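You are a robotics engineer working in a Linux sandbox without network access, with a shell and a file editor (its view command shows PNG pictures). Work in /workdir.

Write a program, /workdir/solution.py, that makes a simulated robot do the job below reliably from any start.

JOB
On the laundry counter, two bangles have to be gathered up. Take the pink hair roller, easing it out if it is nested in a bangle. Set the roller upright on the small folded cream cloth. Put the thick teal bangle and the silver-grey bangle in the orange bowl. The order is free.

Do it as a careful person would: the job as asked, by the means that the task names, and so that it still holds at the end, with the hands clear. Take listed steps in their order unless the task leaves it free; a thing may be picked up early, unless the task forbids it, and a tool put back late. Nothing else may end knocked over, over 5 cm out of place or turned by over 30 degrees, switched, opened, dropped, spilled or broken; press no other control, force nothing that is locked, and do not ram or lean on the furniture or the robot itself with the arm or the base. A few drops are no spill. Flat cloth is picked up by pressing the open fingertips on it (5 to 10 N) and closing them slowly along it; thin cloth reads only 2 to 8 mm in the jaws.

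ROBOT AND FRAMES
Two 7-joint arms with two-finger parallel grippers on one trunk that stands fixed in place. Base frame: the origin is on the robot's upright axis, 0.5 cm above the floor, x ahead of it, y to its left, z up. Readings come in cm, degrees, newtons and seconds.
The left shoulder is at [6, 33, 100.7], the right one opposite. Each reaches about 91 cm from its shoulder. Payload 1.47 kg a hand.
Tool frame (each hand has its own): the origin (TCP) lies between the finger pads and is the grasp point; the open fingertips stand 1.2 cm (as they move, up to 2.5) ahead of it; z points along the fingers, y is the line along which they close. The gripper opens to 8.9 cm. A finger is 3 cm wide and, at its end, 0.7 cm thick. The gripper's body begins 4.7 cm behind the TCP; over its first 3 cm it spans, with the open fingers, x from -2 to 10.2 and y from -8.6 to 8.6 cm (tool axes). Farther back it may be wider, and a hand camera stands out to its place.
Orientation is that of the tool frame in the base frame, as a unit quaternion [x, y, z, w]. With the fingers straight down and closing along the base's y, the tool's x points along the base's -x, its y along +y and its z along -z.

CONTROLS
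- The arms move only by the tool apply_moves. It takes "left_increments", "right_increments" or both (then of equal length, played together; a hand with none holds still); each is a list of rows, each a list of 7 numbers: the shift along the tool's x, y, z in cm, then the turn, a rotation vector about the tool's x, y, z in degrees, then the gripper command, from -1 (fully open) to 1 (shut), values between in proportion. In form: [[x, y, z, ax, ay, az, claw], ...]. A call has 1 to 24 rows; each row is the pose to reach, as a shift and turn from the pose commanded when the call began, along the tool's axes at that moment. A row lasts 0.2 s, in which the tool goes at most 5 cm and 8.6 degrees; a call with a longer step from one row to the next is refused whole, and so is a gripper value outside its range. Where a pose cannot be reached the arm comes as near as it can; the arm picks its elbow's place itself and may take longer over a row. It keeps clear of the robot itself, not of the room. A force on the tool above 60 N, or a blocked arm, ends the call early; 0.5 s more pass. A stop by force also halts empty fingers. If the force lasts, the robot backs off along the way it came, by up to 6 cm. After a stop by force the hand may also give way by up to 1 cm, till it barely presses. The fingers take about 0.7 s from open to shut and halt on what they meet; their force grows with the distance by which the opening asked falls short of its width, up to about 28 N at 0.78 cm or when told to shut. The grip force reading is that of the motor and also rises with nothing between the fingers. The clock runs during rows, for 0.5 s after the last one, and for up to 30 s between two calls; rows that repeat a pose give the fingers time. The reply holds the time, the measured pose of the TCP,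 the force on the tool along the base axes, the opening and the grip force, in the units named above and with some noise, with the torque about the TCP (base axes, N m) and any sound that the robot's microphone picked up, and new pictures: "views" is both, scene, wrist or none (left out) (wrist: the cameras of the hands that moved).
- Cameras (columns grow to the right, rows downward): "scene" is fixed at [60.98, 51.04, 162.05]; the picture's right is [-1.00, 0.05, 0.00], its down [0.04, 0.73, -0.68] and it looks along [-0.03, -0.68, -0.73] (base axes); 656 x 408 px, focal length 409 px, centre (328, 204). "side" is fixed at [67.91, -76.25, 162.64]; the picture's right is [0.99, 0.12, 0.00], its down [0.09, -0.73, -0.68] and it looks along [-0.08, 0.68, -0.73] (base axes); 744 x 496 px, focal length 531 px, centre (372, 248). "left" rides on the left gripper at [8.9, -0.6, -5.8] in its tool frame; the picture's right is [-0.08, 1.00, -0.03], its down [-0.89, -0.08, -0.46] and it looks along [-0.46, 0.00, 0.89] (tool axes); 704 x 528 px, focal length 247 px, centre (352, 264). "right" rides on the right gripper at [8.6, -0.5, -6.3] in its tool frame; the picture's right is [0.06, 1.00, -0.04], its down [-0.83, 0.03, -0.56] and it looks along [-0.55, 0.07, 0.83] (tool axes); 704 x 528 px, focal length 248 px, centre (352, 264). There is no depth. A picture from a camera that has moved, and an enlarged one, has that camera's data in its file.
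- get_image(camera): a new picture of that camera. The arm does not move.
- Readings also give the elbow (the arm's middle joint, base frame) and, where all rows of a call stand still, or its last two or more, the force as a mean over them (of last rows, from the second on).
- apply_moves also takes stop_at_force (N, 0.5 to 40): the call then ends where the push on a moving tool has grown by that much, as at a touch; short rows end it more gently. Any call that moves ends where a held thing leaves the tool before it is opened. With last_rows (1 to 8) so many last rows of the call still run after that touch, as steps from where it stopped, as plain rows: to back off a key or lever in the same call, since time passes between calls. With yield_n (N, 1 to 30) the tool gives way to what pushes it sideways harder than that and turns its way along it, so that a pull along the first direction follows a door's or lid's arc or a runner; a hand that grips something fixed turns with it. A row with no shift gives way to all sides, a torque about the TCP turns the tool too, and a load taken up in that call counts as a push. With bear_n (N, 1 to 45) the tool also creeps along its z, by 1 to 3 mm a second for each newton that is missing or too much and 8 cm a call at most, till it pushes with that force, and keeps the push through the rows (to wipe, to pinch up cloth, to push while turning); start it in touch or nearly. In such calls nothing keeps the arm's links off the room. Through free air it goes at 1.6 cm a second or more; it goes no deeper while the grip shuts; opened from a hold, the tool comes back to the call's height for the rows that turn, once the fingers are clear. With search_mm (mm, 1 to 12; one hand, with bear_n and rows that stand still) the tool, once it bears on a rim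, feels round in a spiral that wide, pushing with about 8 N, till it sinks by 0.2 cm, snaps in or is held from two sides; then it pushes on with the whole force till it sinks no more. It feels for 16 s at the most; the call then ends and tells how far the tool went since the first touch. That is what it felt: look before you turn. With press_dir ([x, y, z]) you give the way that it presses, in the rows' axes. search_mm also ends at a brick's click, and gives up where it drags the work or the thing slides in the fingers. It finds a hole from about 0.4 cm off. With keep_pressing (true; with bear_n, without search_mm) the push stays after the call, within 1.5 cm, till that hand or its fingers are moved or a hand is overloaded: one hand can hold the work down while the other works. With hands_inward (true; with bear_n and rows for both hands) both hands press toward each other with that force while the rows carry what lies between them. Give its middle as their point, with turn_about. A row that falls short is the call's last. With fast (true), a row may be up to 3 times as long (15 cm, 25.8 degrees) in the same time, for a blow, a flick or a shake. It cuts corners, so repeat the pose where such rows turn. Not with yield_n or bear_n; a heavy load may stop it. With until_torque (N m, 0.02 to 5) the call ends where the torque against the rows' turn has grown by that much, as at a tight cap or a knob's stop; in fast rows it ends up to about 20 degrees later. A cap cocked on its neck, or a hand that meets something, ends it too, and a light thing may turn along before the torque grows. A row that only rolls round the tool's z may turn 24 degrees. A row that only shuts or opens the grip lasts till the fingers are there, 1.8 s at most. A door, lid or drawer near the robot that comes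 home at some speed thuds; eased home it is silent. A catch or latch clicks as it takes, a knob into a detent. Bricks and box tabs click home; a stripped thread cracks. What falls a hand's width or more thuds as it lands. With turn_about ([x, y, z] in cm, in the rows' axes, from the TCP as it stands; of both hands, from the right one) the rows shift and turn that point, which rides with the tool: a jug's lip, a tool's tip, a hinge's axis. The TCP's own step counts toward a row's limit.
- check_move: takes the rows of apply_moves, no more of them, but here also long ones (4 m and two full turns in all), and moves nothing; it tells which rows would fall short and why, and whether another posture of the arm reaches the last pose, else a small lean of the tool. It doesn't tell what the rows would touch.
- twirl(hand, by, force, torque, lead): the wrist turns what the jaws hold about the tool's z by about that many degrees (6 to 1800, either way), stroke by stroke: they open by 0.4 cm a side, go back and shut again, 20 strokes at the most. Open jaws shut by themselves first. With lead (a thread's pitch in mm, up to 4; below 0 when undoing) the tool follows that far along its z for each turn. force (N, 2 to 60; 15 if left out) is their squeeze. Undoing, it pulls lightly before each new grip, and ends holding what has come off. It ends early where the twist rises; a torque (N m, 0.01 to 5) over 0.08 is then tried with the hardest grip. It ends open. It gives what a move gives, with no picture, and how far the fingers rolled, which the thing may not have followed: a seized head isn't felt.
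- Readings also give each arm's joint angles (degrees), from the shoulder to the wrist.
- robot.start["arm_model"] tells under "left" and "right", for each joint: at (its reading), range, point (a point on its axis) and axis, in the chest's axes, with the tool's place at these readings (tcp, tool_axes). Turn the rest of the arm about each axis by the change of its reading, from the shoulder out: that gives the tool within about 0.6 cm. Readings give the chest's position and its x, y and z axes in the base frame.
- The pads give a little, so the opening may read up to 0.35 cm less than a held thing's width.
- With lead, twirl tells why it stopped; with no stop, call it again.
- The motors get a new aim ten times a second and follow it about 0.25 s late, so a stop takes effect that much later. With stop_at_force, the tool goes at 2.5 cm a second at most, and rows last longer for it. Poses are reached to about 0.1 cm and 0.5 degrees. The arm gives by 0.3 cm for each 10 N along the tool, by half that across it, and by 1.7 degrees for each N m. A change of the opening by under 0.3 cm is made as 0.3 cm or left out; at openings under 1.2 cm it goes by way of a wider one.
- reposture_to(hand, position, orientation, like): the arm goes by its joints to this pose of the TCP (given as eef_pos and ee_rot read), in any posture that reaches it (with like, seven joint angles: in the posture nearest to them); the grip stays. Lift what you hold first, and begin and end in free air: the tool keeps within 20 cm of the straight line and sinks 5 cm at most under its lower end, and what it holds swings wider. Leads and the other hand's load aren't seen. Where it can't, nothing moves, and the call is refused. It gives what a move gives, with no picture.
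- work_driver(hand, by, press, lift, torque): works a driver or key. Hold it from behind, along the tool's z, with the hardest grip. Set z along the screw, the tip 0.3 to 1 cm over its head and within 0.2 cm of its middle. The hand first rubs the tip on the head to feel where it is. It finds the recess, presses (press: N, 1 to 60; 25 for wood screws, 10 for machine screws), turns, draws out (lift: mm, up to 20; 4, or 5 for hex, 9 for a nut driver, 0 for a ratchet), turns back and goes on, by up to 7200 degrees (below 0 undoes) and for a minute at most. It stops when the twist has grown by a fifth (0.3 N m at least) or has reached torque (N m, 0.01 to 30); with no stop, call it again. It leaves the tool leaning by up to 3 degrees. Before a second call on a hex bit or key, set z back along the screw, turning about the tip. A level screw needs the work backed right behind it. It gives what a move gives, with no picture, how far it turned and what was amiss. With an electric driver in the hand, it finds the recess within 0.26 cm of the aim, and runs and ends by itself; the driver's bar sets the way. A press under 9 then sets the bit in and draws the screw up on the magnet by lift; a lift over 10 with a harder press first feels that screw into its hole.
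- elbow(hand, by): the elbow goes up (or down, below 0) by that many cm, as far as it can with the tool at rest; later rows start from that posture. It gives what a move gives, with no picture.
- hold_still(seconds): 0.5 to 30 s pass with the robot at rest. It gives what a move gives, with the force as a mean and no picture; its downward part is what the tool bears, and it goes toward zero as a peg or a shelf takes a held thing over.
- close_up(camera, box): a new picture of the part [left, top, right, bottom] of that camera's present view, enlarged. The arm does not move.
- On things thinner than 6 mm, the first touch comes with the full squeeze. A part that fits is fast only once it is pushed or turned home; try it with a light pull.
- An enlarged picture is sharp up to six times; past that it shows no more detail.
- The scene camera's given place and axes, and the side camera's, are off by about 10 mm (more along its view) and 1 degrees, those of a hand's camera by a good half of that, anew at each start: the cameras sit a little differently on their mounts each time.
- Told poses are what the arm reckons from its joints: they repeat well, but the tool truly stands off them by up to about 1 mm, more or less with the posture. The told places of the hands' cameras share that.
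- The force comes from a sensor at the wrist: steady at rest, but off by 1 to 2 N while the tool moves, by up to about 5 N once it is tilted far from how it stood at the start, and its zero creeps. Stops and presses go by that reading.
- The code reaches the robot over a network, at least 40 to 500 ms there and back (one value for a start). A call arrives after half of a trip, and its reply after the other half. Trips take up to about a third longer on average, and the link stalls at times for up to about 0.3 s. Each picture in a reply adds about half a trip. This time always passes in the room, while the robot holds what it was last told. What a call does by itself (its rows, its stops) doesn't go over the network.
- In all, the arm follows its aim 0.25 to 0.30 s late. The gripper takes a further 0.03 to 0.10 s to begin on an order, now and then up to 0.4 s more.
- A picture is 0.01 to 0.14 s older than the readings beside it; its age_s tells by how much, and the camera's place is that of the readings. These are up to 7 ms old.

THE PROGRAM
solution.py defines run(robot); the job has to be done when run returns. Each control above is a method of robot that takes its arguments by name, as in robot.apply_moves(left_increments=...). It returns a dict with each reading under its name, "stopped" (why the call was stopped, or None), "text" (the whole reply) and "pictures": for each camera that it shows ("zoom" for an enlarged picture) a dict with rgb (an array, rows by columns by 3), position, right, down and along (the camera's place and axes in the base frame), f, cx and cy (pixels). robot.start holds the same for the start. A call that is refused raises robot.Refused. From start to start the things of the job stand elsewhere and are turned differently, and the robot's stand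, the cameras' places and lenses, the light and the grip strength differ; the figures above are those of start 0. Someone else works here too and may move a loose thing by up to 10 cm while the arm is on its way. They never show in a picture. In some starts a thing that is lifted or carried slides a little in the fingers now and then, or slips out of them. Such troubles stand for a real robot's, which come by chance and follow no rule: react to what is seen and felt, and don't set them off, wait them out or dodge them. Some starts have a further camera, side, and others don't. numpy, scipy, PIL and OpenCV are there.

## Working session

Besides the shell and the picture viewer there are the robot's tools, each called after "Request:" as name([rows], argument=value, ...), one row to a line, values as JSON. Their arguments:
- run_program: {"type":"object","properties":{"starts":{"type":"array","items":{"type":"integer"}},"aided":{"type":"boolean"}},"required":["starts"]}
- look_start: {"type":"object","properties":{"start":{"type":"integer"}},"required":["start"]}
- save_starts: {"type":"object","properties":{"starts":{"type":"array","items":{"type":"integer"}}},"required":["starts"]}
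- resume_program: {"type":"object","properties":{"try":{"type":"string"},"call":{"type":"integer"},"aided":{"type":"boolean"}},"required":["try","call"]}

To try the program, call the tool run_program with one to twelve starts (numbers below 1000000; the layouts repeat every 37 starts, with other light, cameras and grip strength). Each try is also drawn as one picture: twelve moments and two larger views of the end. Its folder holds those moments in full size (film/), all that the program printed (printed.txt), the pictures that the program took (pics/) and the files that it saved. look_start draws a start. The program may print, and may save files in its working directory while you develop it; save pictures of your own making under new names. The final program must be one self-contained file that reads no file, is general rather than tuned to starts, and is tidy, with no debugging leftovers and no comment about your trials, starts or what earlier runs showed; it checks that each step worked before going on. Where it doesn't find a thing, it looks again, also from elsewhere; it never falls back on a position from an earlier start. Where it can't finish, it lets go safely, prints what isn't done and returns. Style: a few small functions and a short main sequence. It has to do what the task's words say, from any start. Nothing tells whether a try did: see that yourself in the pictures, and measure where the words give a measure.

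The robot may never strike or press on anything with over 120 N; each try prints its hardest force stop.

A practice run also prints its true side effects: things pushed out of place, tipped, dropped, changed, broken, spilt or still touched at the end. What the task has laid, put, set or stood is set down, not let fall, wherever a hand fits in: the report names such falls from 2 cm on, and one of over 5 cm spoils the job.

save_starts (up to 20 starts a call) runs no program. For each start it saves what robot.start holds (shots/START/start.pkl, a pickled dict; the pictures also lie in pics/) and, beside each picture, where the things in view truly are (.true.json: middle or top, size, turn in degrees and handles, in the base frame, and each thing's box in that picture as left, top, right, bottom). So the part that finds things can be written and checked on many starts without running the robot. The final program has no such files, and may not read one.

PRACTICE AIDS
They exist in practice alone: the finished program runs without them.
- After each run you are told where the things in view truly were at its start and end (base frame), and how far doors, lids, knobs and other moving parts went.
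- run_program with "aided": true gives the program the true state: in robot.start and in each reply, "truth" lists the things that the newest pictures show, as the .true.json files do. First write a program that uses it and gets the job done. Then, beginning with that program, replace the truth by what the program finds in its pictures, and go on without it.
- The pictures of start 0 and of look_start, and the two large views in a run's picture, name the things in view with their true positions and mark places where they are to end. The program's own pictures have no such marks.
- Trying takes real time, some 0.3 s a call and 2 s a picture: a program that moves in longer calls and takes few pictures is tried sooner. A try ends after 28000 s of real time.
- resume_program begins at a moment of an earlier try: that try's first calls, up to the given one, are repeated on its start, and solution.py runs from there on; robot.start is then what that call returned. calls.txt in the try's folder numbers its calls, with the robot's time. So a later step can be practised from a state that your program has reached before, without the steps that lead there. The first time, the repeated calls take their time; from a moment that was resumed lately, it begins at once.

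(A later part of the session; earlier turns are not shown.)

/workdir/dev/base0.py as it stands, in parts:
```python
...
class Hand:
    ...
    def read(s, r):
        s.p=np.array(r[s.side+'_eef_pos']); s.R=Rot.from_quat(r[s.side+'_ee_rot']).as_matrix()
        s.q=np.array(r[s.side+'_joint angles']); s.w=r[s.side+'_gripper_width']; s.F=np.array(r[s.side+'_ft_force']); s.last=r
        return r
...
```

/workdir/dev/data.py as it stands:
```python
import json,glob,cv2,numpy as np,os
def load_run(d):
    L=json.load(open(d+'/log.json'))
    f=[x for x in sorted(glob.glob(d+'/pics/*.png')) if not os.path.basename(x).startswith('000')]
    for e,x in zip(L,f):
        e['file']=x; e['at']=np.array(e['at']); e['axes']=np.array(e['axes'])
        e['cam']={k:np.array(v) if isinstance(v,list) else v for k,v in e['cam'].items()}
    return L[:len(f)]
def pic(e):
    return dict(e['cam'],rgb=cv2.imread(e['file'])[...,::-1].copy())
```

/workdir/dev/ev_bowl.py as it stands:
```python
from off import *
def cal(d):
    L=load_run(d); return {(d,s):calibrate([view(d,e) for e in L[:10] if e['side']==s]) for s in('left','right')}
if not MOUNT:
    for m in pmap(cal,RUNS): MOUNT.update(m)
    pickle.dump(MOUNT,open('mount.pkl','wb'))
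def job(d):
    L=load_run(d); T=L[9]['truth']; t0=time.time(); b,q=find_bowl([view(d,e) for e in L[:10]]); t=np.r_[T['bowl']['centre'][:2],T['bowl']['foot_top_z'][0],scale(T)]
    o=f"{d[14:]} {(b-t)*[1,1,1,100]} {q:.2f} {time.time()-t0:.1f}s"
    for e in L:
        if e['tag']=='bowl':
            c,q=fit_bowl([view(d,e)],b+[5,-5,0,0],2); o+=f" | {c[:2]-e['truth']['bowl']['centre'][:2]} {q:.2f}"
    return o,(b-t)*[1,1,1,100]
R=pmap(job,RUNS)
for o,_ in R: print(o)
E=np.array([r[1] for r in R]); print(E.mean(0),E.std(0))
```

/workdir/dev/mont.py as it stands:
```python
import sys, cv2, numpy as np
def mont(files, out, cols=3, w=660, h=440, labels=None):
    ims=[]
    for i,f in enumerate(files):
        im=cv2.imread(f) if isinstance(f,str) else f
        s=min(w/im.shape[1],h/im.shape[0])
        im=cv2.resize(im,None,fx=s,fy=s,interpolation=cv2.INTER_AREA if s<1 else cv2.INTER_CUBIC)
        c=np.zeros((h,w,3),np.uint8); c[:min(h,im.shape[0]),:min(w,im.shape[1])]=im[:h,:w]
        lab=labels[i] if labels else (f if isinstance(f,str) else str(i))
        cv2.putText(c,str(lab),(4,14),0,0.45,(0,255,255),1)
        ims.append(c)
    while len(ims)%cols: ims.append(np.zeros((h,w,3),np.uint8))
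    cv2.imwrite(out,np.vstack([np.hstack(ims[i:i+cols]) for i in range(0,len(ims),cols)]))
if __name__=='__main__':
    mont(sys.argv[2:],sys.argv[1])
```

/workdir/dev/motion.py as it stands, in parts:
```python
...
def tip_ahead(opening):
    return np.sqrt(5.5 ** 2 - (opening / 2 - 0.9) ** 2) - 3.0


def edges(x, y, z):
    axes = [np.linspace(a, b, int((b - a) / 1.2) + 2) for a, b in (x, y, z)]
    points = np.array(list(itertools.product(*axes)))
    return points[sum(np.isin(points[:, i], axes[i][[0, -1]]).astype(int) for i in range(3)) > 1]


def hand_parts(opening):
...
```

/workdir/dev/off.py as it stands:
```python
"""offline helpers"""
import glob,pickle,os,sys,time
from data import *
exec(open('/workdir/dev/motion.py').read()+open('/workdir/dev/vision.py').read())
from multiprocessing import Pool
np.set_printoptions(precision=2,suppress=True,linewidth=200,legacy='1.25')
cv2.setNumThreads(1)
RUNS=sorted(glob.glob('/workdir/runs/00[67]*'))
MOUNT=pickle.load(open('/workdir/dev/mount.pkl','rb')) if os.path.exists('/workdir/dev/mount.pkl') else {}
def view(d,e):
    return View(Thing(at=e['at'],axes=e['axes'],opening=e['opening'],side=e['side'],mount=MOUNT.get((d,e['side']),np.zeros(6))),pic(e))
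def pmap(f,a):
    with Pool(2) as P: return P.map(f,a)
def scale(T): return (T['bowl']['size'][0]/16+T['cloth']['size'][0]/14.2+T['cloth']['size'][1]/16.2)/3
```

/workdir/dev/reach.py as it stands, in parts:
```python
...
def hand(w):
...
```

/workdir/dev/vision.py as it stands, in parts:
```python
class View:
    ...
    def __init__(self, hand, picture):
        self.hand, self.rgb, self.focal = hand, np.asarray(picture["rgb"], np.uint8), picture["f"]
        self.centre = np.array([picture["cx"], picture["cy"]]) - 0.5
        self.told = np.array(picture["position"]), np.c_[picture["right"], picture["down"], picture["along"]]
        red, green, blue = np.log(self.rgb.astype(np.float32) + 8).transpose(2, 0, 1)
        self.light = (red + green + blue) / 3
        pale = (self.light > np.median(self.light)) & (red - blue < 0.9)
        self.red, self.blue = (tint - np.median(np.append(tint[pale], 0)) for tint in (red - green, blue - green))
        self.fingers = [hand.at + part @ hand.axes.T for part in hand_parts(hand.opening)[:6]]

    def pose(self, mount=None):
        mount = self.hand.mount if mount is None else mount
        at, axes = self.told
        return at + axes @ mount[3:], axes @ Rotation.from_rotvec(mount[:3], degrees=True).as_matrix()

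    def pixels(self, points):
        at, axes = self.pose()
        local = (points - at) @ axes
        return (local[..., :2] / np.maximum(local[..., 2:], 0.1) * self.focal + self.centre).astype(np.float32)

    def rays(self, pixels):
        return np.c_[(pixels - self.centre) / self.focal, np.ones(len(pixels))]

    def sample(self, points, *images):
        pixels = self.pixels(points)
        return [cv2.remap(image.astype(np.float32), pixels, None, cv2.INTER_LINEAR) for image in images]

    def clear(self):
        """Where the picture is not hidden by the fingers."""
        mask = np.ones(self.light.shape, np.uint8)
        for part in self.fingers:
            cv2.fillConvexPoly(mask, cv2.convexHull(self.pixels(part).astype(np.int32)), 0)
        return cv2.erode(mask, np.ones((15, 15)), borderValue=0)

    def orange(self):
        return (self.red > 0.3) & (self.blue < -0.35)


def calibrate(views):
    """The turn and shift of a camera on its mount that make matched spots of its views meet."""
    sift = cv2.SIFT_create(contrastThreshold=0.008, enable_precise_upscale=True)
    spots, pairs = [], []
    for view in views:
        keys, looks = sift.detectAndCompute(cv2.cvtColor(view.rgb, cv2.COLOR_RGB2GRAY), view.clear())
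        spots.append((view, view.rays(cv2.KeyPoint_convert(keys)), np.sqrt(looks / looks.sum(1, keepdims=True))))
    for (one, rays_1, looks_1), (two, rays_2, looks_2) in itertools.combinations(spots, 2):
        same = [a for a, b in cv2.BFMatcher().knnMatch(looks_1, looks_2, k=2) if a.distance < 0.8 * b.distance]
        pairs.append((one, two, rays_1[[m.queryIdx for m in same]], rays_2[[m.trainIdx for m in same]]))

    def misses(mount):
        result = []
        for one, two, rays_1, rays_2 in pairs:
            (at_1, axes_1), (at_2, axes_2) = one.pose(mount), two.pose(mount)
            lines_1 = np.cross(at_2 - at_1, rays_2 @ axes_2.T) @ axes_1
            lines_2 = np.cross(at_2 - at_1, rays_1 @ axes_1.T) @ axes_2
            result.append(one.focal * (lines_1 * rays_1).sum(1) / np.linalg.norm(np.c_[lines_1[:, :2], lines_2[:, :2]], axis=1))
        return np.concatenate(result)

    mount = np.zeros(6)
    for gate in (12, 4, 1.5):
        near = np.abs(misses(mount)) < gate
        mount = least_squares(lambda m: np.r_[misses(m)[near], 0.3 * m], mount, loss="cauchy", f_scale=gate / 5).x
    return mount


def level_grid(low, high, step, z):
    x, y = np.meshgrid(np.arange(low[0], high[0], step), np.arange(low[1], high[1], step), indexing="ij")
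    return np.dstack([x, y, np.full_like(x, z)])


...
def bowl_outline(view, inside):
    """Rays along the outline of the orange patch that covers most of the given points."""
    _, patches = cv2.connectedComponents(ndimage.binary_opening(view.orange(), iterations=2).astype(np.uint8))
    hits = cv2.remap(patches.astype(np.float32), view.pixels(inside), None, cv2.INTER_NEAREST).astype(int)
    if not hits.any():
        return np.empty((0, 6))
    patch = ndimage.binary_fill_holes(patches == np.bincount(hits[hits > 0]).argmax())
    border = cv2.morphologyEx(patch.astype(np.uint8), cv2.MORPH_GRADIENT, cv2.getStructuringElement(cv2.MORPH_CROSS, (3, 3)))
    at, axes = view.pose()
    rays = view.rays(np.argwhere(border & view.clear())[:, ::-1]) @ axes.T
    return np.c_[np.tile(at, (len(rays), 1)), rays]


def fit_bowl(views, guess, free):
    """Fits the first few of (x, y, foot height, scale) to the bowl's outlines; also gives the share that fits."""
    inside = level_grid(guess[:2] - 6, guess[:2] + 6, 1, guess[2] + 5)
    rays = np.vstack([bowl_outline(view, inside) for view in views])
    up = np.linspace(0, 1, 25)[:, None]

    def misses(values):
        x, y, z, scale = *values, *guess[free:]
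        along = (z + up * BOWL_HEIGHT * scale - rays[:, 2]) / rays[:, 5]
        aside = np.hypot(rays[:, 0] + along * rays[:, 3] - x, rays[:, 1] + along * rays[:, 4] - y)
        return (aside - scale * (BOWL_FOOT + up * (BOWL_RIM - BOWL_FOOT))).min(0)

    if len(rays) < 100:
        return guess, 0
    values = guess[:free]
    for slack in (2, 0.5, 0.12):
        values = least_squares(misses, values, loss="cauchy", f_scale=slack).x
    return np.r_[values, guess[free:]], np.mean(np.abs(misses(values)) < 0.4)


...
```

View /workdir/dev/m1.jpg

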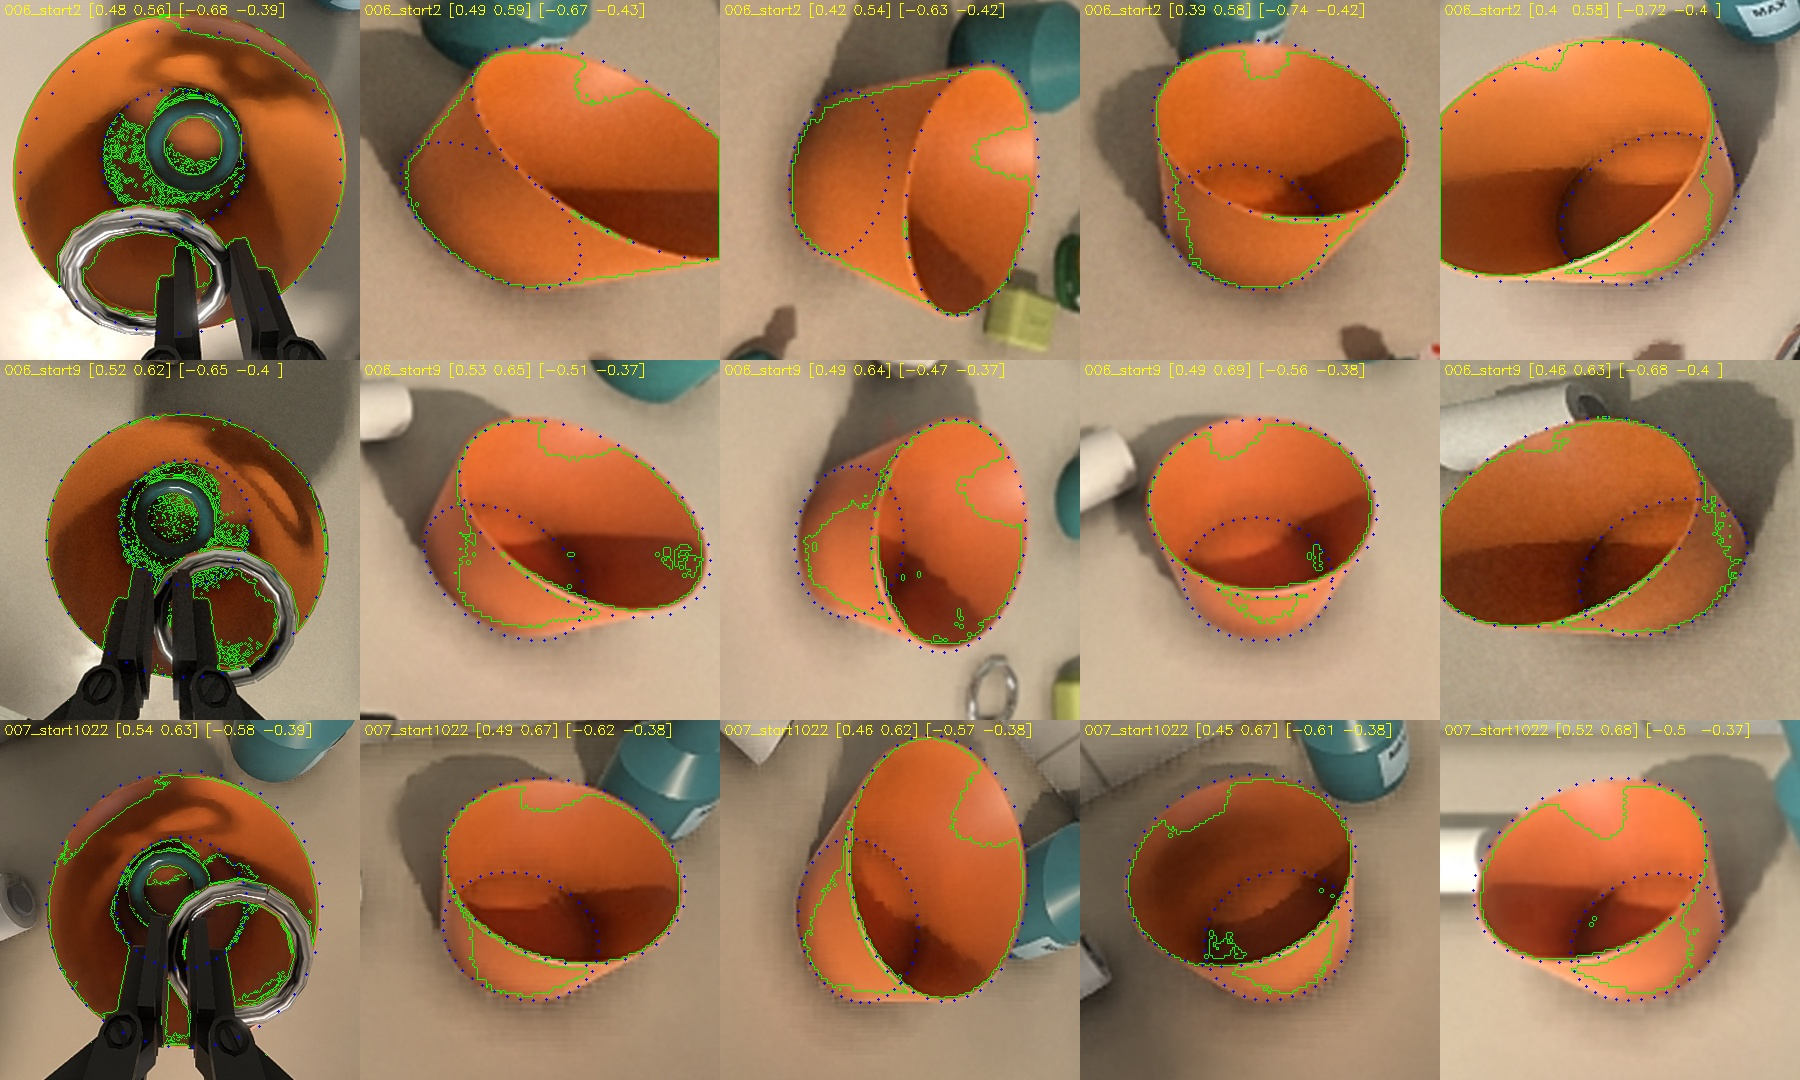

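```bash
cd /workdir/dev; python3 - <<'P'
s=open('vision.py').read()
s=s.replace("return (self.red > 0.3) & (self.blue < -0.35)","return (self.red > 0.2) & (self.red - self.blue > 0.42)")
a=s.index("    patch = ndimage.binary_fill_holes"); b=s.index("    at, axes = view.pose()\n    rays = view.rays")
s=s[:a]+'''    patch = (patches == np.bincount(hits[hits > 0]).argmax()).astype(np.uint8)
    border = cv2.morphologyEx(patch, cv2.MORPH_GRADIENT, cv2.getStructuringElement(cv2.MORPH_CROSS, (3, 3)))
    border &= cv2.polylines(np.zeros_like(patch), [cv2.convexHull(cv2.findNonZero(patch))], True, 1, 5)
'''+s[b:]
s=s.replace("for slack in (2, 0.5, 0.12)","for slack in (5, 1, 0.15)")
open('vision.py','w').write(s)
P
time python3 ev_bowl.py
```

```text
006_start1 [-0.09  0.17  0.07 -0.4 ] 0.89 0.8s | [0.05 0.12] 1.00 | [0.06 0.15] 1.00
006_start16 [ 0.13 -0.02 -0.16  0.6 ] 0.97 0.7s
006_start18 [ 0.04  0.13 -0.1   0.37] 0.94 0.7s | [0.07 0.07] 1.00 | [0.1  0.08] 0.99
006_start2 [-0.03  0.09  0.18 -0.91] 0.71 0.8s | [0.76 0.09] 0.83 | [0.74 0.15] 0.95
006_start34 [ 0.07 -0.07  0.2   0.26] 0.98 0.6s | [-0.27 -0.01] 1.00 | [-0.25 -0.03] 1.00
006_start37 [-0.15  0.22 -0.03  0.12] 0.97 0.6s | [-0.17  0.23] 1.00 | [0.03 0.12] 1.00
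006_start4 [ 0.14 -0.05  0.09  0.11] 0.98 0.8s | [ 0.06 -0.18] 1.00 | [ 0.17 -0.04] 1.00
006_start5 [-0.07  0.08 -0.05  0.44] 0.98 0.7s | [0.06 0.3 ] 1.00 | [0.22 0.14] 1.00
006_start6 [ 0.12 -0.02 -0.05  0.41] 0.96 0.7s | [0.12 0.  ] 1.00 | [ 0.12 -0.01] 1.00
006_start7 [-0.04  0.11 -0.02 -0.08] 0.98 0.7s | [ 0.1  -0.06] 1.00 | [-0.02  0.17] 1.00
006_start8 [ 0.01  0.04 -0.02 -0.23] 0.98 0.8s | [ 0.2  -0.35] 1.00 | [ 0.24 -0.28] 1.00
006_start9 [ 0.14 -0.    0.   -0.1 ] 0.96 0.7s | [-0.05  0.12] 1.00 | [-0.06  0.09] 1.00
007_start1013 [ 0.19  0.33  0.05 -0.06] 0.98 0.8s | [0.35 0.36] 1.00 | [0.32 0.4 ] 1.00
007_start1018 [-0.03 -0.09  0.02  0.2 ] 0.98 0.7s | [-0.33  0.08] 1.00 | [-0.28 -0.14] 1.00
007_start1022 [ 0.07  0.04 -0.25 -0.05] 0.99 0.6s | [-0.06  0.13] 1.00 | [-0.02  0.2 ] 1.00
007_start1023 [-0.03 -0.22  0.05  0.32] 0.97 0.7s | [ 0.03 -0.24] 1.00 | [ 0.06 -0.16] 1.00
007_start1024 [-0.18 -0.02  0.09  0.12] 0.94 0.7s | [-0.2   0.22] 1.00 | [-0.31  0.14] 1.00
007_start1025 [ 0.12 -0.11 -0.01 -0.  ] 0.99 0.7s | [ 0.02 -0.09] 1.00 | [ 0.12 -0.13] 1.00
007_start1027 [ 0.03  0.05 -0.33  0.14] 0.89 0.7s | [-0.03  0.18] 0.99 | [0.05 0.07] 1.00
007_start1029 [ 0.19  0.24 -0.4   1.35] 0.96 0.7s | [-0.24  0.17] 1.00 | [-0.24  0.26] 1.00
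007_start1030 [ 0.06 -0.04 -0.02  0.46] 0.99 0.7s | [-0.04 -0.06] 1.00 | [-0.07 -0.05] 1.00
007_start1031 [-0.09  0.06  0.24 -0.58] 0.98 0.7s | [0.02 0.16] 1.00 | [0.06 0.2 ] 1.00
007_start1034 [ 0.07 -0.11 -0.01  0.  ] 0.96 0.7s | [ 0.02 -0.07] 1.00 | [-0.   -0.07] 1.00
007_start53 [-0.05  0.    0.16  0.42] 0.98 0.7s
[ 0.03  0.03 -0.01  0.12] [0.1  0.12 0.15 0.43]
real	0m10.965s
user	0m20.417s
sys	0m0.902s
```

```bash
cd /workdir/dev; cat >> vision.py <<'P'


class TopView:
    """A level plane as the views show it, nearer views counting more: its colours and the direction of its edges."""

    def __init__(self, views, low, high, step, z):
        self.grid, self.step = level_grid(low, high, step, z), step
        total, weights = 0, 1e-9
        for view in views:
            light, red, blue, clear = view.sample(self.grid, view.light, view.red, view.blue, view.clear())
            along, across = np.gradient(cv2.GaussianBlur(light, (0, 0), 0.8), step)
            slope = along + 1j * across
            weight = (ndimage.minimum_filter(clear, 5) > 0.99) * (50 / np.linalg.norm(self.grid - view.pose()[0], axis=2)) ** 4
            total = total + weight * np.array([light, red, blue, slope ** 2 / (np.abs(slope) ** 2 + EPS ** 2)])
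            weights = weights + weight
        self.light, self.red, self.blue = (total[:3] / weights).real
        self.edges = total[3] / weights
        span = np.arange(-int(12.5 / step), int(12.5 / step) + 1) * step
        self.offsets = span[:, None] + 1j * span

    def mean(self, image, inner, outer):
        """At every spot, the mean of the image over a ring around it."""
        band = ((np.minimum(np.abs(self.offsets) - inner, outer - np.abs(self.offsets))) / self.step + 0.5).clip(0, 1)
        return cv2.filter2D(image, -1, band / band.sum(), borderType=cv2.BORDER_CONSTANT)

    def outline(self, distance, width):
        """At every spot, how well the edges run along a shape, given by each offset's distance from it."""
        along, across = np.gradient(distance, self.step)
        band = np.exp(-(distance / width) ** 2)
        kernel = band * (along + 1j * across) ** 2 / band.sum()
        return sum(cv2.filter2D(part(self.edges), -1, part(kernel), borderType=cv2.BORDER_CONSTANT) for part in (np.real, np.imag))

    def circle(self, radius, width):
        return self.outline(np.abs(self.offsets) - radius, width)

    def stripe(self, image, radius, half):
        """At every spot, by how much a ring around it stands out from both its sides."""
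        inner, outer = radius - half, radius + half
        return self.mean(image, inner, outer) - (self.mean(image, inner - 0.6, inner) + self.mean(image, outer, outer + 0.6)) / 2

    def peak(self, score):
        best = np.unravel_index(score.argmax(), score.shape)
        weight = (score - 0.93 * score.max()).clip(0) * (np.linalg.norm(self.grid - self.grid[best], axis=2) < 1) + 1e-15
        return np.average(self.grid.reshape(-1, 3), axis=0, weights=weight.ravel()), score.max()

EPS = 0.12
P
cat > ev_parts.py <<'P'
from off import *
def parts(name,top,s):
    if name=='silver':
        R,t=2.95*s,.5*s
        return dict(edge=top.circle(R,.7),blue=top.stripe((top.blue-top.red).clip(-.15,.2),R,t),blue2=top.stripe(top.blue.clip(-.15,.2),R,t),light=top.stripe(top.light,R,t*.8)+top.circle(R,.7),edge2=top.circle(R-t,.15)+top.circle(R+t,.15))
    if name=='teal':
        R,t=3*s,.72*s
        return dict(edge=top.circle(R,.9),teal=top.stripe((-top.red/.3).clip(0,1),R,t),edge2=top.circle(R-t,.15)+top.circle(R+t,.15))
    if name=='roller':
        e=top.circle(1.6*s,.15)+top.circle(.62*s,.15)
        return dict(edge=e,pink=top.stripe((top.red+top.blue).clip(0,.25),1.1*s,.5*s),light=top.stripe(top.light,1.1*s,.5*s))
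H=dict(silver=.5,teal=.72,roller=6)
def job(d):
    L=load_run(d);out=[]
    for e in L:
        n=e['tag']
        if n in H and e['truth'][n]['tilt']<3:
            T=e['truth'];s=scale(L[9]['truth']);z=L[9]['truth']['bowl']['foot_top_z'][0];c=np.array(T[n]['centre'])
            top=TopView([view(d,e)],c-8,c+8,.1,z+H[n]*s)
            out.append((d[14:],e['side'][0],n,{k:np.r_[(top.peak(v)[0]-c)[:2],v.max()] for k,v in parts(n,top,s).items()}))
    return out
R=sum(pmap(job,RUNS),[])
for n in H:
    rs=[r for r in R if r[2]==n]
    for r in rs:
        if n!='teal': print(r[0],r[1],n,*r[3].values())
    for k in rs[0][3]:
        E=np.array([r[3][k] for r in rs]); print('  ==',n,k,np.median(E,0),E.std(0),np.abs(E[:,:2]).max(0),E[:,2].min())
P
time python3 ev_parts.py
```

```text
006_start1 r silver [0.45 0.02 0.7 ] [-0.14  0.11  0.07] [-0.16  0.13  0.05] [-0.01  0.08  0.85] [0.42 0.06 1.53]
006_start18 l silver [0.26 0.16 0.71] [-0.27 -0.03  0.08] [-0.26 -0.02  0.05] [4.94 4.83 0.78] [0.35 0.2  1.49]
006_start2 r silver [ 1.15 -0.14  0.72] [ 0.2  -0.09  0.06] [ 0.21 -0.06  0.04] [ 0.57 -0.07  0.77] [ 1.07 -0.27  1.52]
006_start34 r silver [-0.05  0.06  0.68] [-0.4  -0.17  0.04] [-0.43 -0.04  0.03] [-4.68  4.5   0.78] [-0.02  0.16  1.43]
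006_start37 r silver [0.47 0.06 0.7 ] [-0.18  0.17  0.08] [-0.21  0.19  0.05] [-0.06  0.16  0.78] [0.45 0.12 1.51]
006_start4 r silver [ 0.71 -0.2   0.73] [-0.24 -0.19  0.07] [-0.26 -0.16  0.04] [ 0.19 -0.2   0.79] [ 0.62 -0.03  1.56]
006_start5 r silver [0.55 0.26 0.72] [0.05 0.21 0.08] [0.05 0.24 0.06] [0.16 0.29 0.79] [0.62 0.28 1.52]
006_start6 r silver [0.54 0.07 0.71] [-0.04  0.04  0.1 ] [-0.03  0.04  0.07] [0.1  0.06 0.84] [0.54 0.09 1.5 ]
006_start7 r silver [ 0.53 -0.04  0.74] [-0.19 -0.11  0.06] [-0.17 -0.03  0.05] [-0.01  0.    0.98] [ 0.53 -0.    1.56]
006_start8 r silver [0.82 0.05 0.69] [0.16 0.24 0.07] [0.13 0.27 0.05] [-5.59 -5.    1.21] [0.93 0.14 1.52]
006_start9 r silver [0.38 0.04 0.71] [-0.17  0.12  0.07] [-0.2   0.16  0.05] [-5.2  -2.48  0.96] [0.46 0.12 1.52]
007_start1013 r silver [0.84 0.36 0.7 ] [0.09 0.2  0.05] [0.08 0.34 0.03] [-4.62  4.55  0.87] [0.84 0.24 1.55]
007_start1018 r silver [ 0.23 -0.31  0.72] [-0.37 -0.23  0.07] [-0.35 -0.19  0.04] [-0.14 -0.14  0.78] [ 0.36 -0.3   1.53]
007_start1022 l silver [ 0.55 -0.    0.68] [-0.05  0.12  0.11] [-0.05  0.13  0.08] [-4.95 -4.86  0.91] [0.47 0.09 1.42]
007_start1023 l silver [ 0.43 -0.07  0.69] [-0.14 -0.26  0.07] [-0.17 -0.25  0.05] [-0.01 -0.29  0.83] [ 0.25 -0.14  1.48]
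007_start1024 r silver [0.38 0.11 0.62] [-0.21  0.09  0.08] [-0.21  0.14  0.05] [-4.92  4.59  0.72] [ 0.4  -0.01  1.35]
007_start1025 r silver [0.69 0.08 0.66] [-0.19 -0.    0.07] [-0.25  0.02  0.05] [ 0.04 -0.02  0.79] [0.38 0.22 1.43]
007_start1027 l silver [0.54 0.34 0.69] [-0.19 -0.11  0.04] [-0.24 -0.09  0.03] [ 0.01 -0.03  0.69] [0.35 0.41 1.4 ]
007_start1029 r silver [0.44 0.35 0.68] [-0.1   0.35  0.08] [-0.1   0.28  0.06] [-5.05  1.64  1.  ] [0.54 0.34 1.47]
007_start1030 r silver [ 0.49 -0.07  0.71] [-0.09 -0.13  0.1 ] [-0.07 -0.1   0.07] [ 0.09 -0.05  0.8 ] [ 0.48 -0.    1.51]
007_start1031 r silver [0.52 0.12 0.64] [-0.27  0.05  0.08] [-0.33  0.06  0.04] [-5.76 -6.96  0.89] [0.19 0.22 1.37]
007_start1034 r silver [ 0.43 -0.49  0.67] [-0.14  0.01  0.09] [-0.14  0.09  0.05] [ 0.08 -0.05  0.82] [ 0.27 -0.4   1.42]
  == silver edge [0.51 0.05 0.7 ] [0.23 0.2  0.03] [1.15 0.49] 0.6207328367590181
  == silver blue [-0.16  0.02  0.07] [0.15 0.16 0.02] [0.4  0.35] 0.03531273717992603
  == silver blue2 [-0.17  0.05  0.05] [0.16 0.16 0.01] [0.43 0.34] 0.02935934050405889
  == silver light [-0.01 -0.03  0.81] [2.85 2.95 0.11] [5.76 6.96] 0.6908421125840216
  == silver edge2 [0.45 0.11 1.51] [0.24 0.2  0.06] [1.07 0.41] 1.3503429346017553
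  == teal edge [0.26 0.1  0.7 ] [0.17 0.17 0.04] [0.63 0.65] 0.5832400868491552
  == teal teal [-0.06  0.03  0.82] [0.17 0.17 0.04] [0.49 0.59] 0.692075152698253
  == teal edge2 [0.65 0.13 1.58] [0.25 0.2  0.09] [1.2 0.6] 1.3283795561640503
006_start1 l roller [-0.45 -0.01  1.66] [-0.26 -0.16  0.03] [-6.47 -6.34  1.28]
006_start16 l roller [ 0.02 -0.22  1.8 ] [-0.33 -0.16  0.03] [-0.02 -0.23  1.1 ]
006_start18 l roller [-0.19 -0.12  1.83] [ 0.03 -0.18  0.04] [-0.16 -0.1   1.35]
006_start2 l roller [-0.15 -0.14  1.77] [ 2.08 -1.04  0.03] [-6.26 -3.68  1.18]
006_start34 r roller [-0.15  0.12  1.77] [-0.01  0.07  0.04] [-0.13  0.09  1.28]
006_start37 r roller [0.03 0.22 1.72] [-0.03 -0.01  0.03] [-6.6  -6.71  1.41]
006_start4 l roller [ 0.06 -0.47  1.74] [ 0.21 -0.52  0.04] [ 0.08 -0.5   1.25]
006_start5 l roller [-0.17 -0.01  1.83] [-0.1   0.01  0.05] [-5.47 -6.7   1.25]
006_start6 r roller [0.03 0.04 1.75] [0.09 0.09 0.04] [-6.7   6.79  1.43]
006_start7 l roller [ 0.2  -0.08  1.79] [ 0.38 -0.16  0.05] [ 0.22 -0.09  1.1 ]
006_start8 l roller [ 0.04 -0.21  1.8 ] [ 0.45 -0.24  0.03] [ 0.06 -0.23  1.15]
006_start9 l roller [0.13 0.01 1.81] [ 0.26 -0.22  0.03] [ 0.14 -0.    1.18]
007_start1013 l roller [0.1  0.02 1.81] [ 0.03 -0.2   0.03] [2.82 6.32 1.24]
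007_start1018 r roller [-0.25 -0.25  1.82] [-0.26 -0.3   0.03] [ 1.43 -6.37  1.25]
007_start1022 l roller [-0.05  0.07  1.72] [-0.01 -0.02  0.03] [2.3  6.73 1.2 ]
007_start1023 l roller [ 0.15 -0.16  1.71] [0.55 0.21 0.03] [ 1.67 -6.66  1.2 ]
007_start1024 l roller [-0.15  0.05  1.79] [-0.13 -0.04  0.05] [-0.14  0.04  1.23]
007_start1025 l roller [-0.07  0.11  1.75] [-0.36  0.2   0.03] [-0.09  0.1   1.33]
007_start1027 l roller [ 0.05 -0.07  1.78] [ 0.17 -0.01  0.03] [ 0.07 -0.09  1.2 ]
007_start1029 l roller [0.23 0.09 1.79] [0.39 0.02 0.03] [0.22 0.08 1.21]
007_start1030 r roller [ 0.05 -0.01  1.73] [-0.02  0.02  0.06] [-6.49  6.23  1.2 ]
007_start1031 l roller [-0.02 -0.12  1.79] [ 0.15 -0.31  0.03] [-6.78 -6.79  1.28]
007_start1034 r roller [ 0.02 -0.1   1.83] [0.18 0.05 0.03] [ 1.14 -6.24  1.25]
007_start53 l roller [-0.04 -0.13  1.71] [-6.54 -5.65  0.05] [-0.01 -0.11  1.31]
  == roller edge [ 0.02 -0.04  1.78] [0.15 0.14 0.04] [0.45 0.47] 1.6589195768157219
  == roller pink [ 0.03 -0.1   0.03] [1.41 1.13 0.01] [6.54 5.65] 0.025882304918868282
  == roller light [-0.01 -0.1   1.24] [3.26 4.37 0.08] [6.78 6.79] 1.0992996287144816
real	0m4.604s
user	0m8.481s
sys	0m0.262s
```

```bash
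cd /workdir/dev; cat > t.py <<'P'
from off import *
from mont import mont
ims=[];ls=[]
for r,side in(('006_start2','right'),('006_start4','left'),('007_start1013','right')):
    d='/workdir/runs/'+r;L=load_run(d);es=[e for e in L[:10] if e['side']==side];vs=[view(d,e) for e in es]
    m=np.max([v.rgb for v in vs],0)[...,::-1]; m=(255*(m/255)**.6).astype(np.uint8)
    e=es[0];v=vs[0];h=e['opening']/2;tip=tip_ahead(e['opening'])
    for sg in(-1,1):
        B=np.array(list(itertools.product((-1.55,1.55),(sg*h,sg*(h+.7)),(tip,tip-4.2))));u=v.pixels(e['at']+B@e['axes'].T);c=u.mean(0);k=75
        M=np.array([[k/300,0,c[0]-k],[0,k/300,c[1]-k-15]]);im=cv2.warpAffine(m,M,(600,600),flags=cv2.WARP_INVERSE_MAP|cv2.INTER_CUBIC)
        for p in u: cv2.circle(im,tuple(((p-M[:,2])/M[0,0]).round().astype(int)),3,(0,0,255),-1)
        ims.append(im);ls.append(f"{r} {[e['opening'] for e in es]}")
mont(ims[::2]+ims[1::2],'m1.jpg',3,600,600,ls[::2]*2)
P
python3 t.py
```

```text
(no output)
```

View /workdir/dev/m1.jpg

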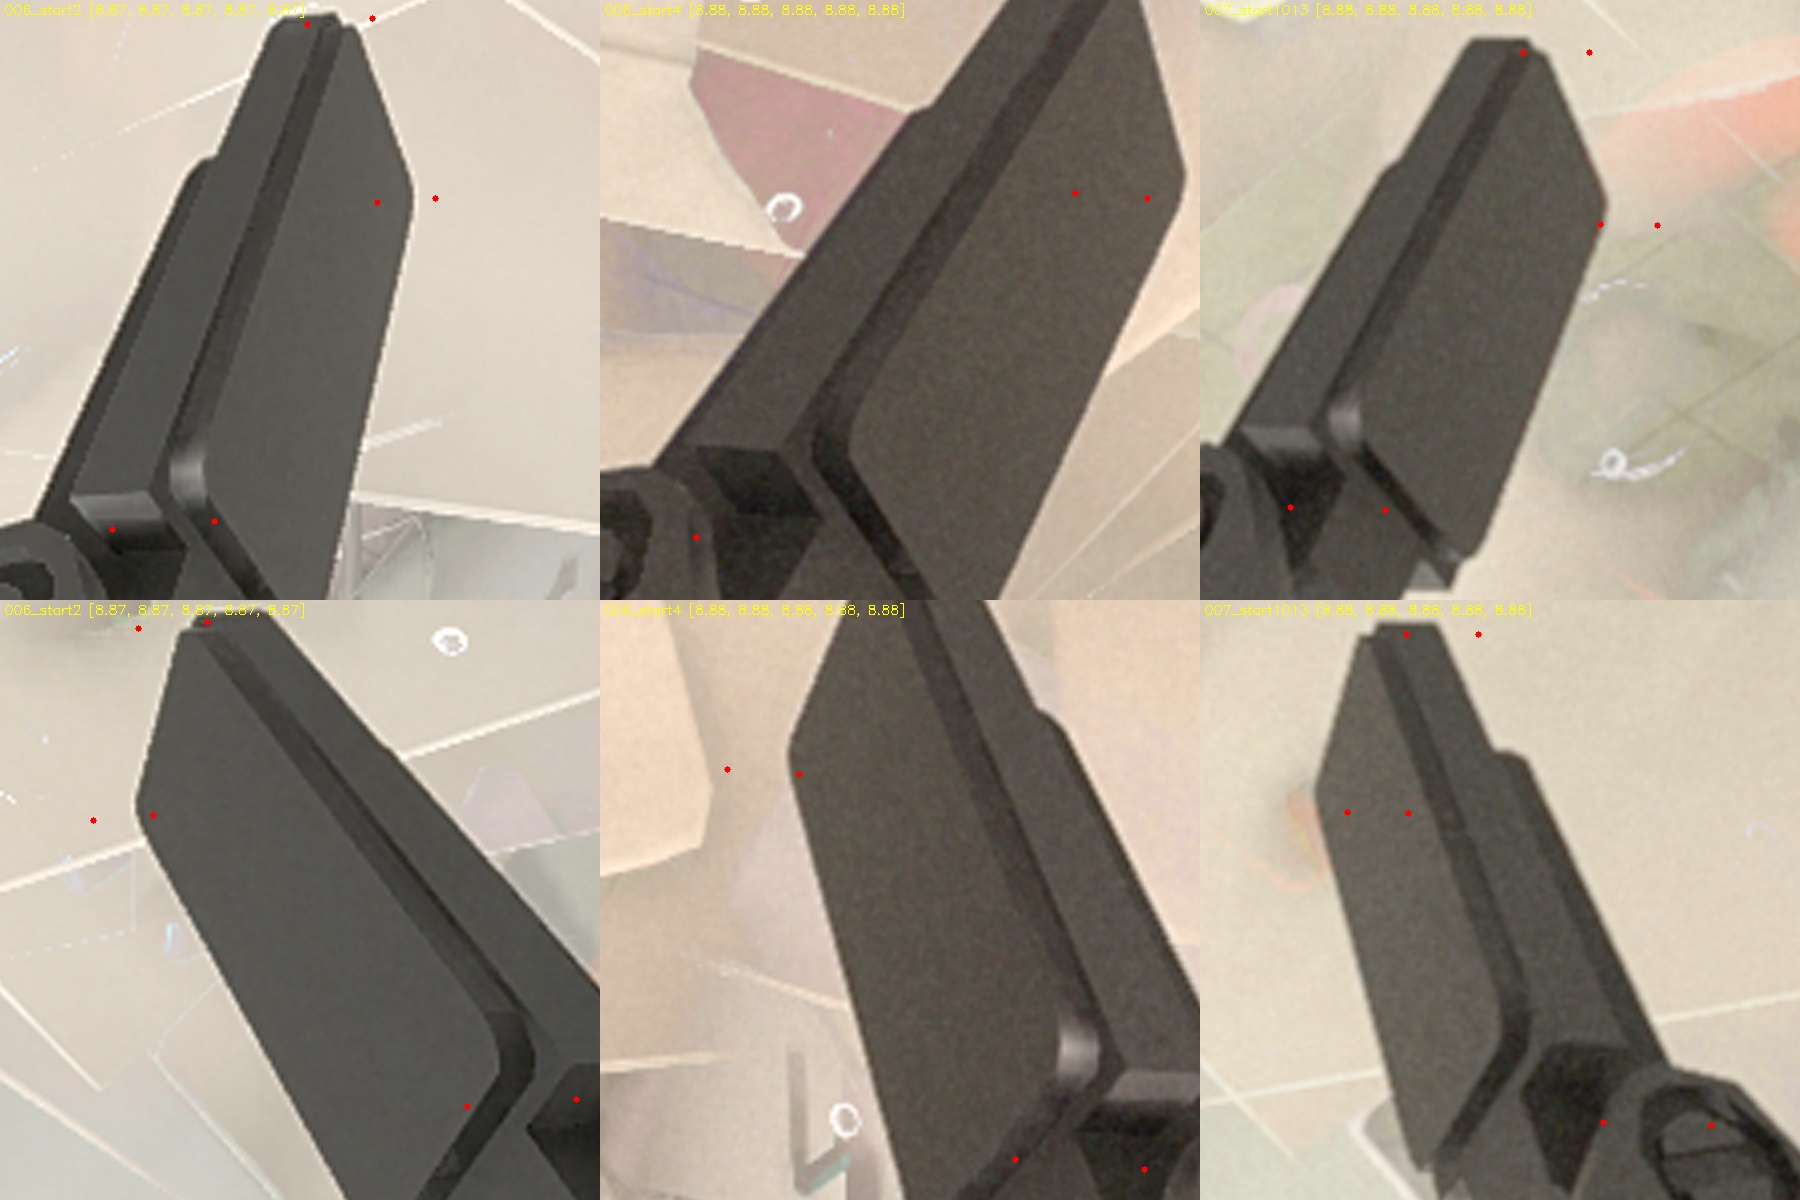

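```bash
cd /workdir/dev; python3 - <<'P'
s=open('vision.py').read()
a=s.index("def calibrate"); b=s.index("def level_grid")
s=s[:a]+'''def matched_rays(views):
    """For each two views, the rays of the spots that look alike in both."""
    sift = cv2.SIFT_create(contrastThreshold=0.008, enable_precise_upscale=True)
    spots, pairs = [], []
    for view in views:
        keys, looks = sift.detectAndCompute(cv2.cvtColor(view.rgb, cv2.COLOR_RGB2GRAY), view.clear())
        if len(keys) > 2:
            spots.append((view, view.rays(cv2.KeyPoint_convert(keys)), np.sqrt(looks / looks.sum(1, keepdims=True))))
    for (one, rays_1, looks_1), (two, rays_2, looks_2) in itertools.combinations(spots, 2):
        same = [a for a, b in cv2.BFMatcher().knnMatch(looks_1, looks_2, k=2) if a.distance < 0.8 * b.distance]
        pairs.append((one, two, rays_1[[m.queryIdx for m in same]], rays_2[[m.trainIdx for m in same]]))
    return pairs


def ray_misses(mount, one, two, rays_1, rays_2):
    """By how many pixels matched rays of two views fail to meet."""
    (at_1, axes_1), (at_2, axes_2) = one.pose(mount), two.pose(mount)
    lines_1 = np.cross(at_2 - at_1, rays_2 @ axes_2.T) @ axes_1
    lines_2 = np.cross(at_2 - at_1, rays_1 @ axes_1.T) @ axes_2
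    return one.focal * (lines_1 * rays_1).sum(1) / np.linalg.norm(np.c_[lines_1[:, :2], lines_2[:, :2]], axis=1)


def finger_outline(opening, g):
    half, tip = opening / 2, tip_ahead(opening)
    side = np.vstack([np.linspace((-1.5, g[0], -3.2), (-1.5, g[1], -0.6), 3), np.linspace((-1, g[2], -0.1), (1, g[3], -0.1), 3),
                      np.linspace((1.5, 0.35, g[4]), (1.5, 0.55, g[4]), 3), np.linspace((1.5, g[5], -0.9), (1.5, g[5], -0.4), 3)]) + [0, half, tip]
    return np.vstack([side, side * [1, -1, 1]])


def calibrate(views, pairs=None, g=(0, 0, 0, 0, 0, .7), weight=1):
    """The turn and shift of a camera on its mount that make its views agree and put the fingers where they show."""
    pairs = pairs or matched_rays(views)
    brightest = np.max([view.rgb.mean(2) for view in views], axis=0)
    dark = brightest < 0.55 * np.median(brightest)
    to_outline = ndimage.distance_transform_edt(~dark) - ndimage.distance_transform_edt(dark) + dark - 0.5
    outline = views[0].tool_at + finger_outline(views[0].opening, g) @ views[0].tool_axes.T

    def misses(mount):
        fingers = ndimage.map_coordinates(to_outline, views[0].pixels(outline, mount).T[::-1], order=1, mode="nearest")
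        return np.concatenate([weight * fingers, 0.3 * mount] + [ray_misses(mount, *pair) for pair in pairs])

    mount = least_squares(lambda m: misses(m)[:len(outline) + 6], np.zeros(6)).x
    for gate in (10, 4, 2):
        near = np.abs(misses(mount)) < gate
        mount = least_squares(lambda m: misses(m)[near], mount, loss="cauchy", f_scale=gate / 4).x
    return mount, misses(mount)[:len(outline)] / weight


'''+s[b:]
s=s.replace('''    def pixels(self, points):
        at, axes = self.pose()''','''    def pixels(self, points, mount=None):
        at, axes = self.pose(mount)''')
s=s.replace("return (local[..., :2] / np.maximum(local[..., 2:], 0.1) * self.focal + self.centre).astype(np.float32)","return local[..., :2] / np.maximum(local[..., 2:], 0.1) * self.focal + self.centre")
s=s.replace("pixels = self.pixels(points)\n","pixels = self.pixels(points).astype(np.float32)\n").replace("view.pixels(inside), None","view.pixels(inside).astype(np.float32), None")
s=s.replace("        self.fingers = [hand.at + part @ hand.axes.T for part in hand_parts(hand.opening)[:6]]","        self.tool_at, self.tool_axes, self.opening = hand.at, hand.axes, hand.opening")
s=s.replace('''for part in self.fingers:
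            cv2.fillConvexPoly(mask, cv2.convexHull(self.pixels(part).astype(np.int32)), 0)''','''for part in hand_parts(self.opening)[:6]:
            cv2.fillConvexPoly(mask, cv2.convexHull(self.pixels(self.tool_at + part @ self.tool_axes.T).astype(np.int32)), 0)''')
open('vision.py','w').write(s)
P
cat > ev_cal.py <<'P'
from off import *
def job(a):
    d,side=a;L=load_run(d);vs=[view(d,e) for e in L[:10] if e['side']==side]
    b=np.max([v.rgb.mean(2) for v in vs],0);dark=b<.55*np.median(b)
    D=ndimage.distance_transform_edt(~dark)-ndimage.distance_transform_edt(dark)+dark-.5
    v=vs[0];v.rgb=v.light=v.red=v.blue=None
    return v,D.astype(np.float32)
R=pmap(job,list(MOUNT))
def res(v,D,m,g): return ndimage.map_coordinates(D.astype(float) if D.dtype!=float else D,v.pixels(v.tool_at+finger_outline(v.opening,g)@v.tool_axes.T,m).T[::-1],order=1,mode='nearest')
R=[(v,D.astype(float)) for v,D in R]
g=np.array([0,0,0,0,0,.7]);M=[v.hand.mount.copy() for v,D in R]
def allres(x):
    return np.concatenate([np.r_[res(v,D,v.hand.mount+np.r_[0,0,0,x[6+3*i:9+3*i]],x[:6]),2*x[6+3*i:9+3*i]] for i,(v,D) in enumerate(R)])
S=np.zeros((27*len(R),6+3*len(R)));S[:,:6]=1
for i in range(len(R)): S[27*i:27*i+27,6+3*i:9+3*i]=1
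o=least_squares(allres,np.r_[g,np.zeros(3*len(R))],jac_sparsity=S,loss='soft_l1',f_scale=.5)
np.set_printoptions(precision=3)
print(o.x[:6],o.x[6:].reshape(-1,3).mean(0),o.x[6:].reshape(-1,3).std(0)); r=o.fun.reshape(-1,27)[:,:24]; print(r.mean(0));print(r.std(0));print(np.abs(r).max(1))
P
time python3 ev_cal.py
```

```text
[ 0.039  0.048  0.042  0.037 -0.13   0.773] [-0.018  0.019 -0.005] [0.197 0.175 0.143]
[-1.282  0.063  0.021 -0.021 -0.027 -0.052 -0.049 -0.008 -0.04  -0.005  0.011  0.04  -1.541 -0.03  -0.014  0.032  0.03   0.023  0.033  0.043  0.047 -0.012 -0.025  0.04 ]
[4.697 0.272 0.303 0.227 0.294 0.317 0.384 0.351 0.325 0.255 0.275 0.268 5.918 0.377 0.336 0.324 0.286 0.301 0.276 0.335 0.379 0.271 0.29  0.287]
[ 0.565  0.834  0.563  0.466  0.507  0.685  0.799  0.43   0.596  0.724  0.669  0.499  0.563 11.739  0.763  0.54   0.97   0.595  0.885  0.933  0.435 18.996  0.532  0.596  0.648  0.813  0.72   0.862
  0.541  0.462  0.596  0.63   1.199 33.338 21.217  0.466  0.597  0.687  0.567  0.649  0.751  0.65   0.841  0.81   0.677  0.567  0.552  0.807]
real	0m9.638s
user	0m14.585s
sys	0m1.296s
```

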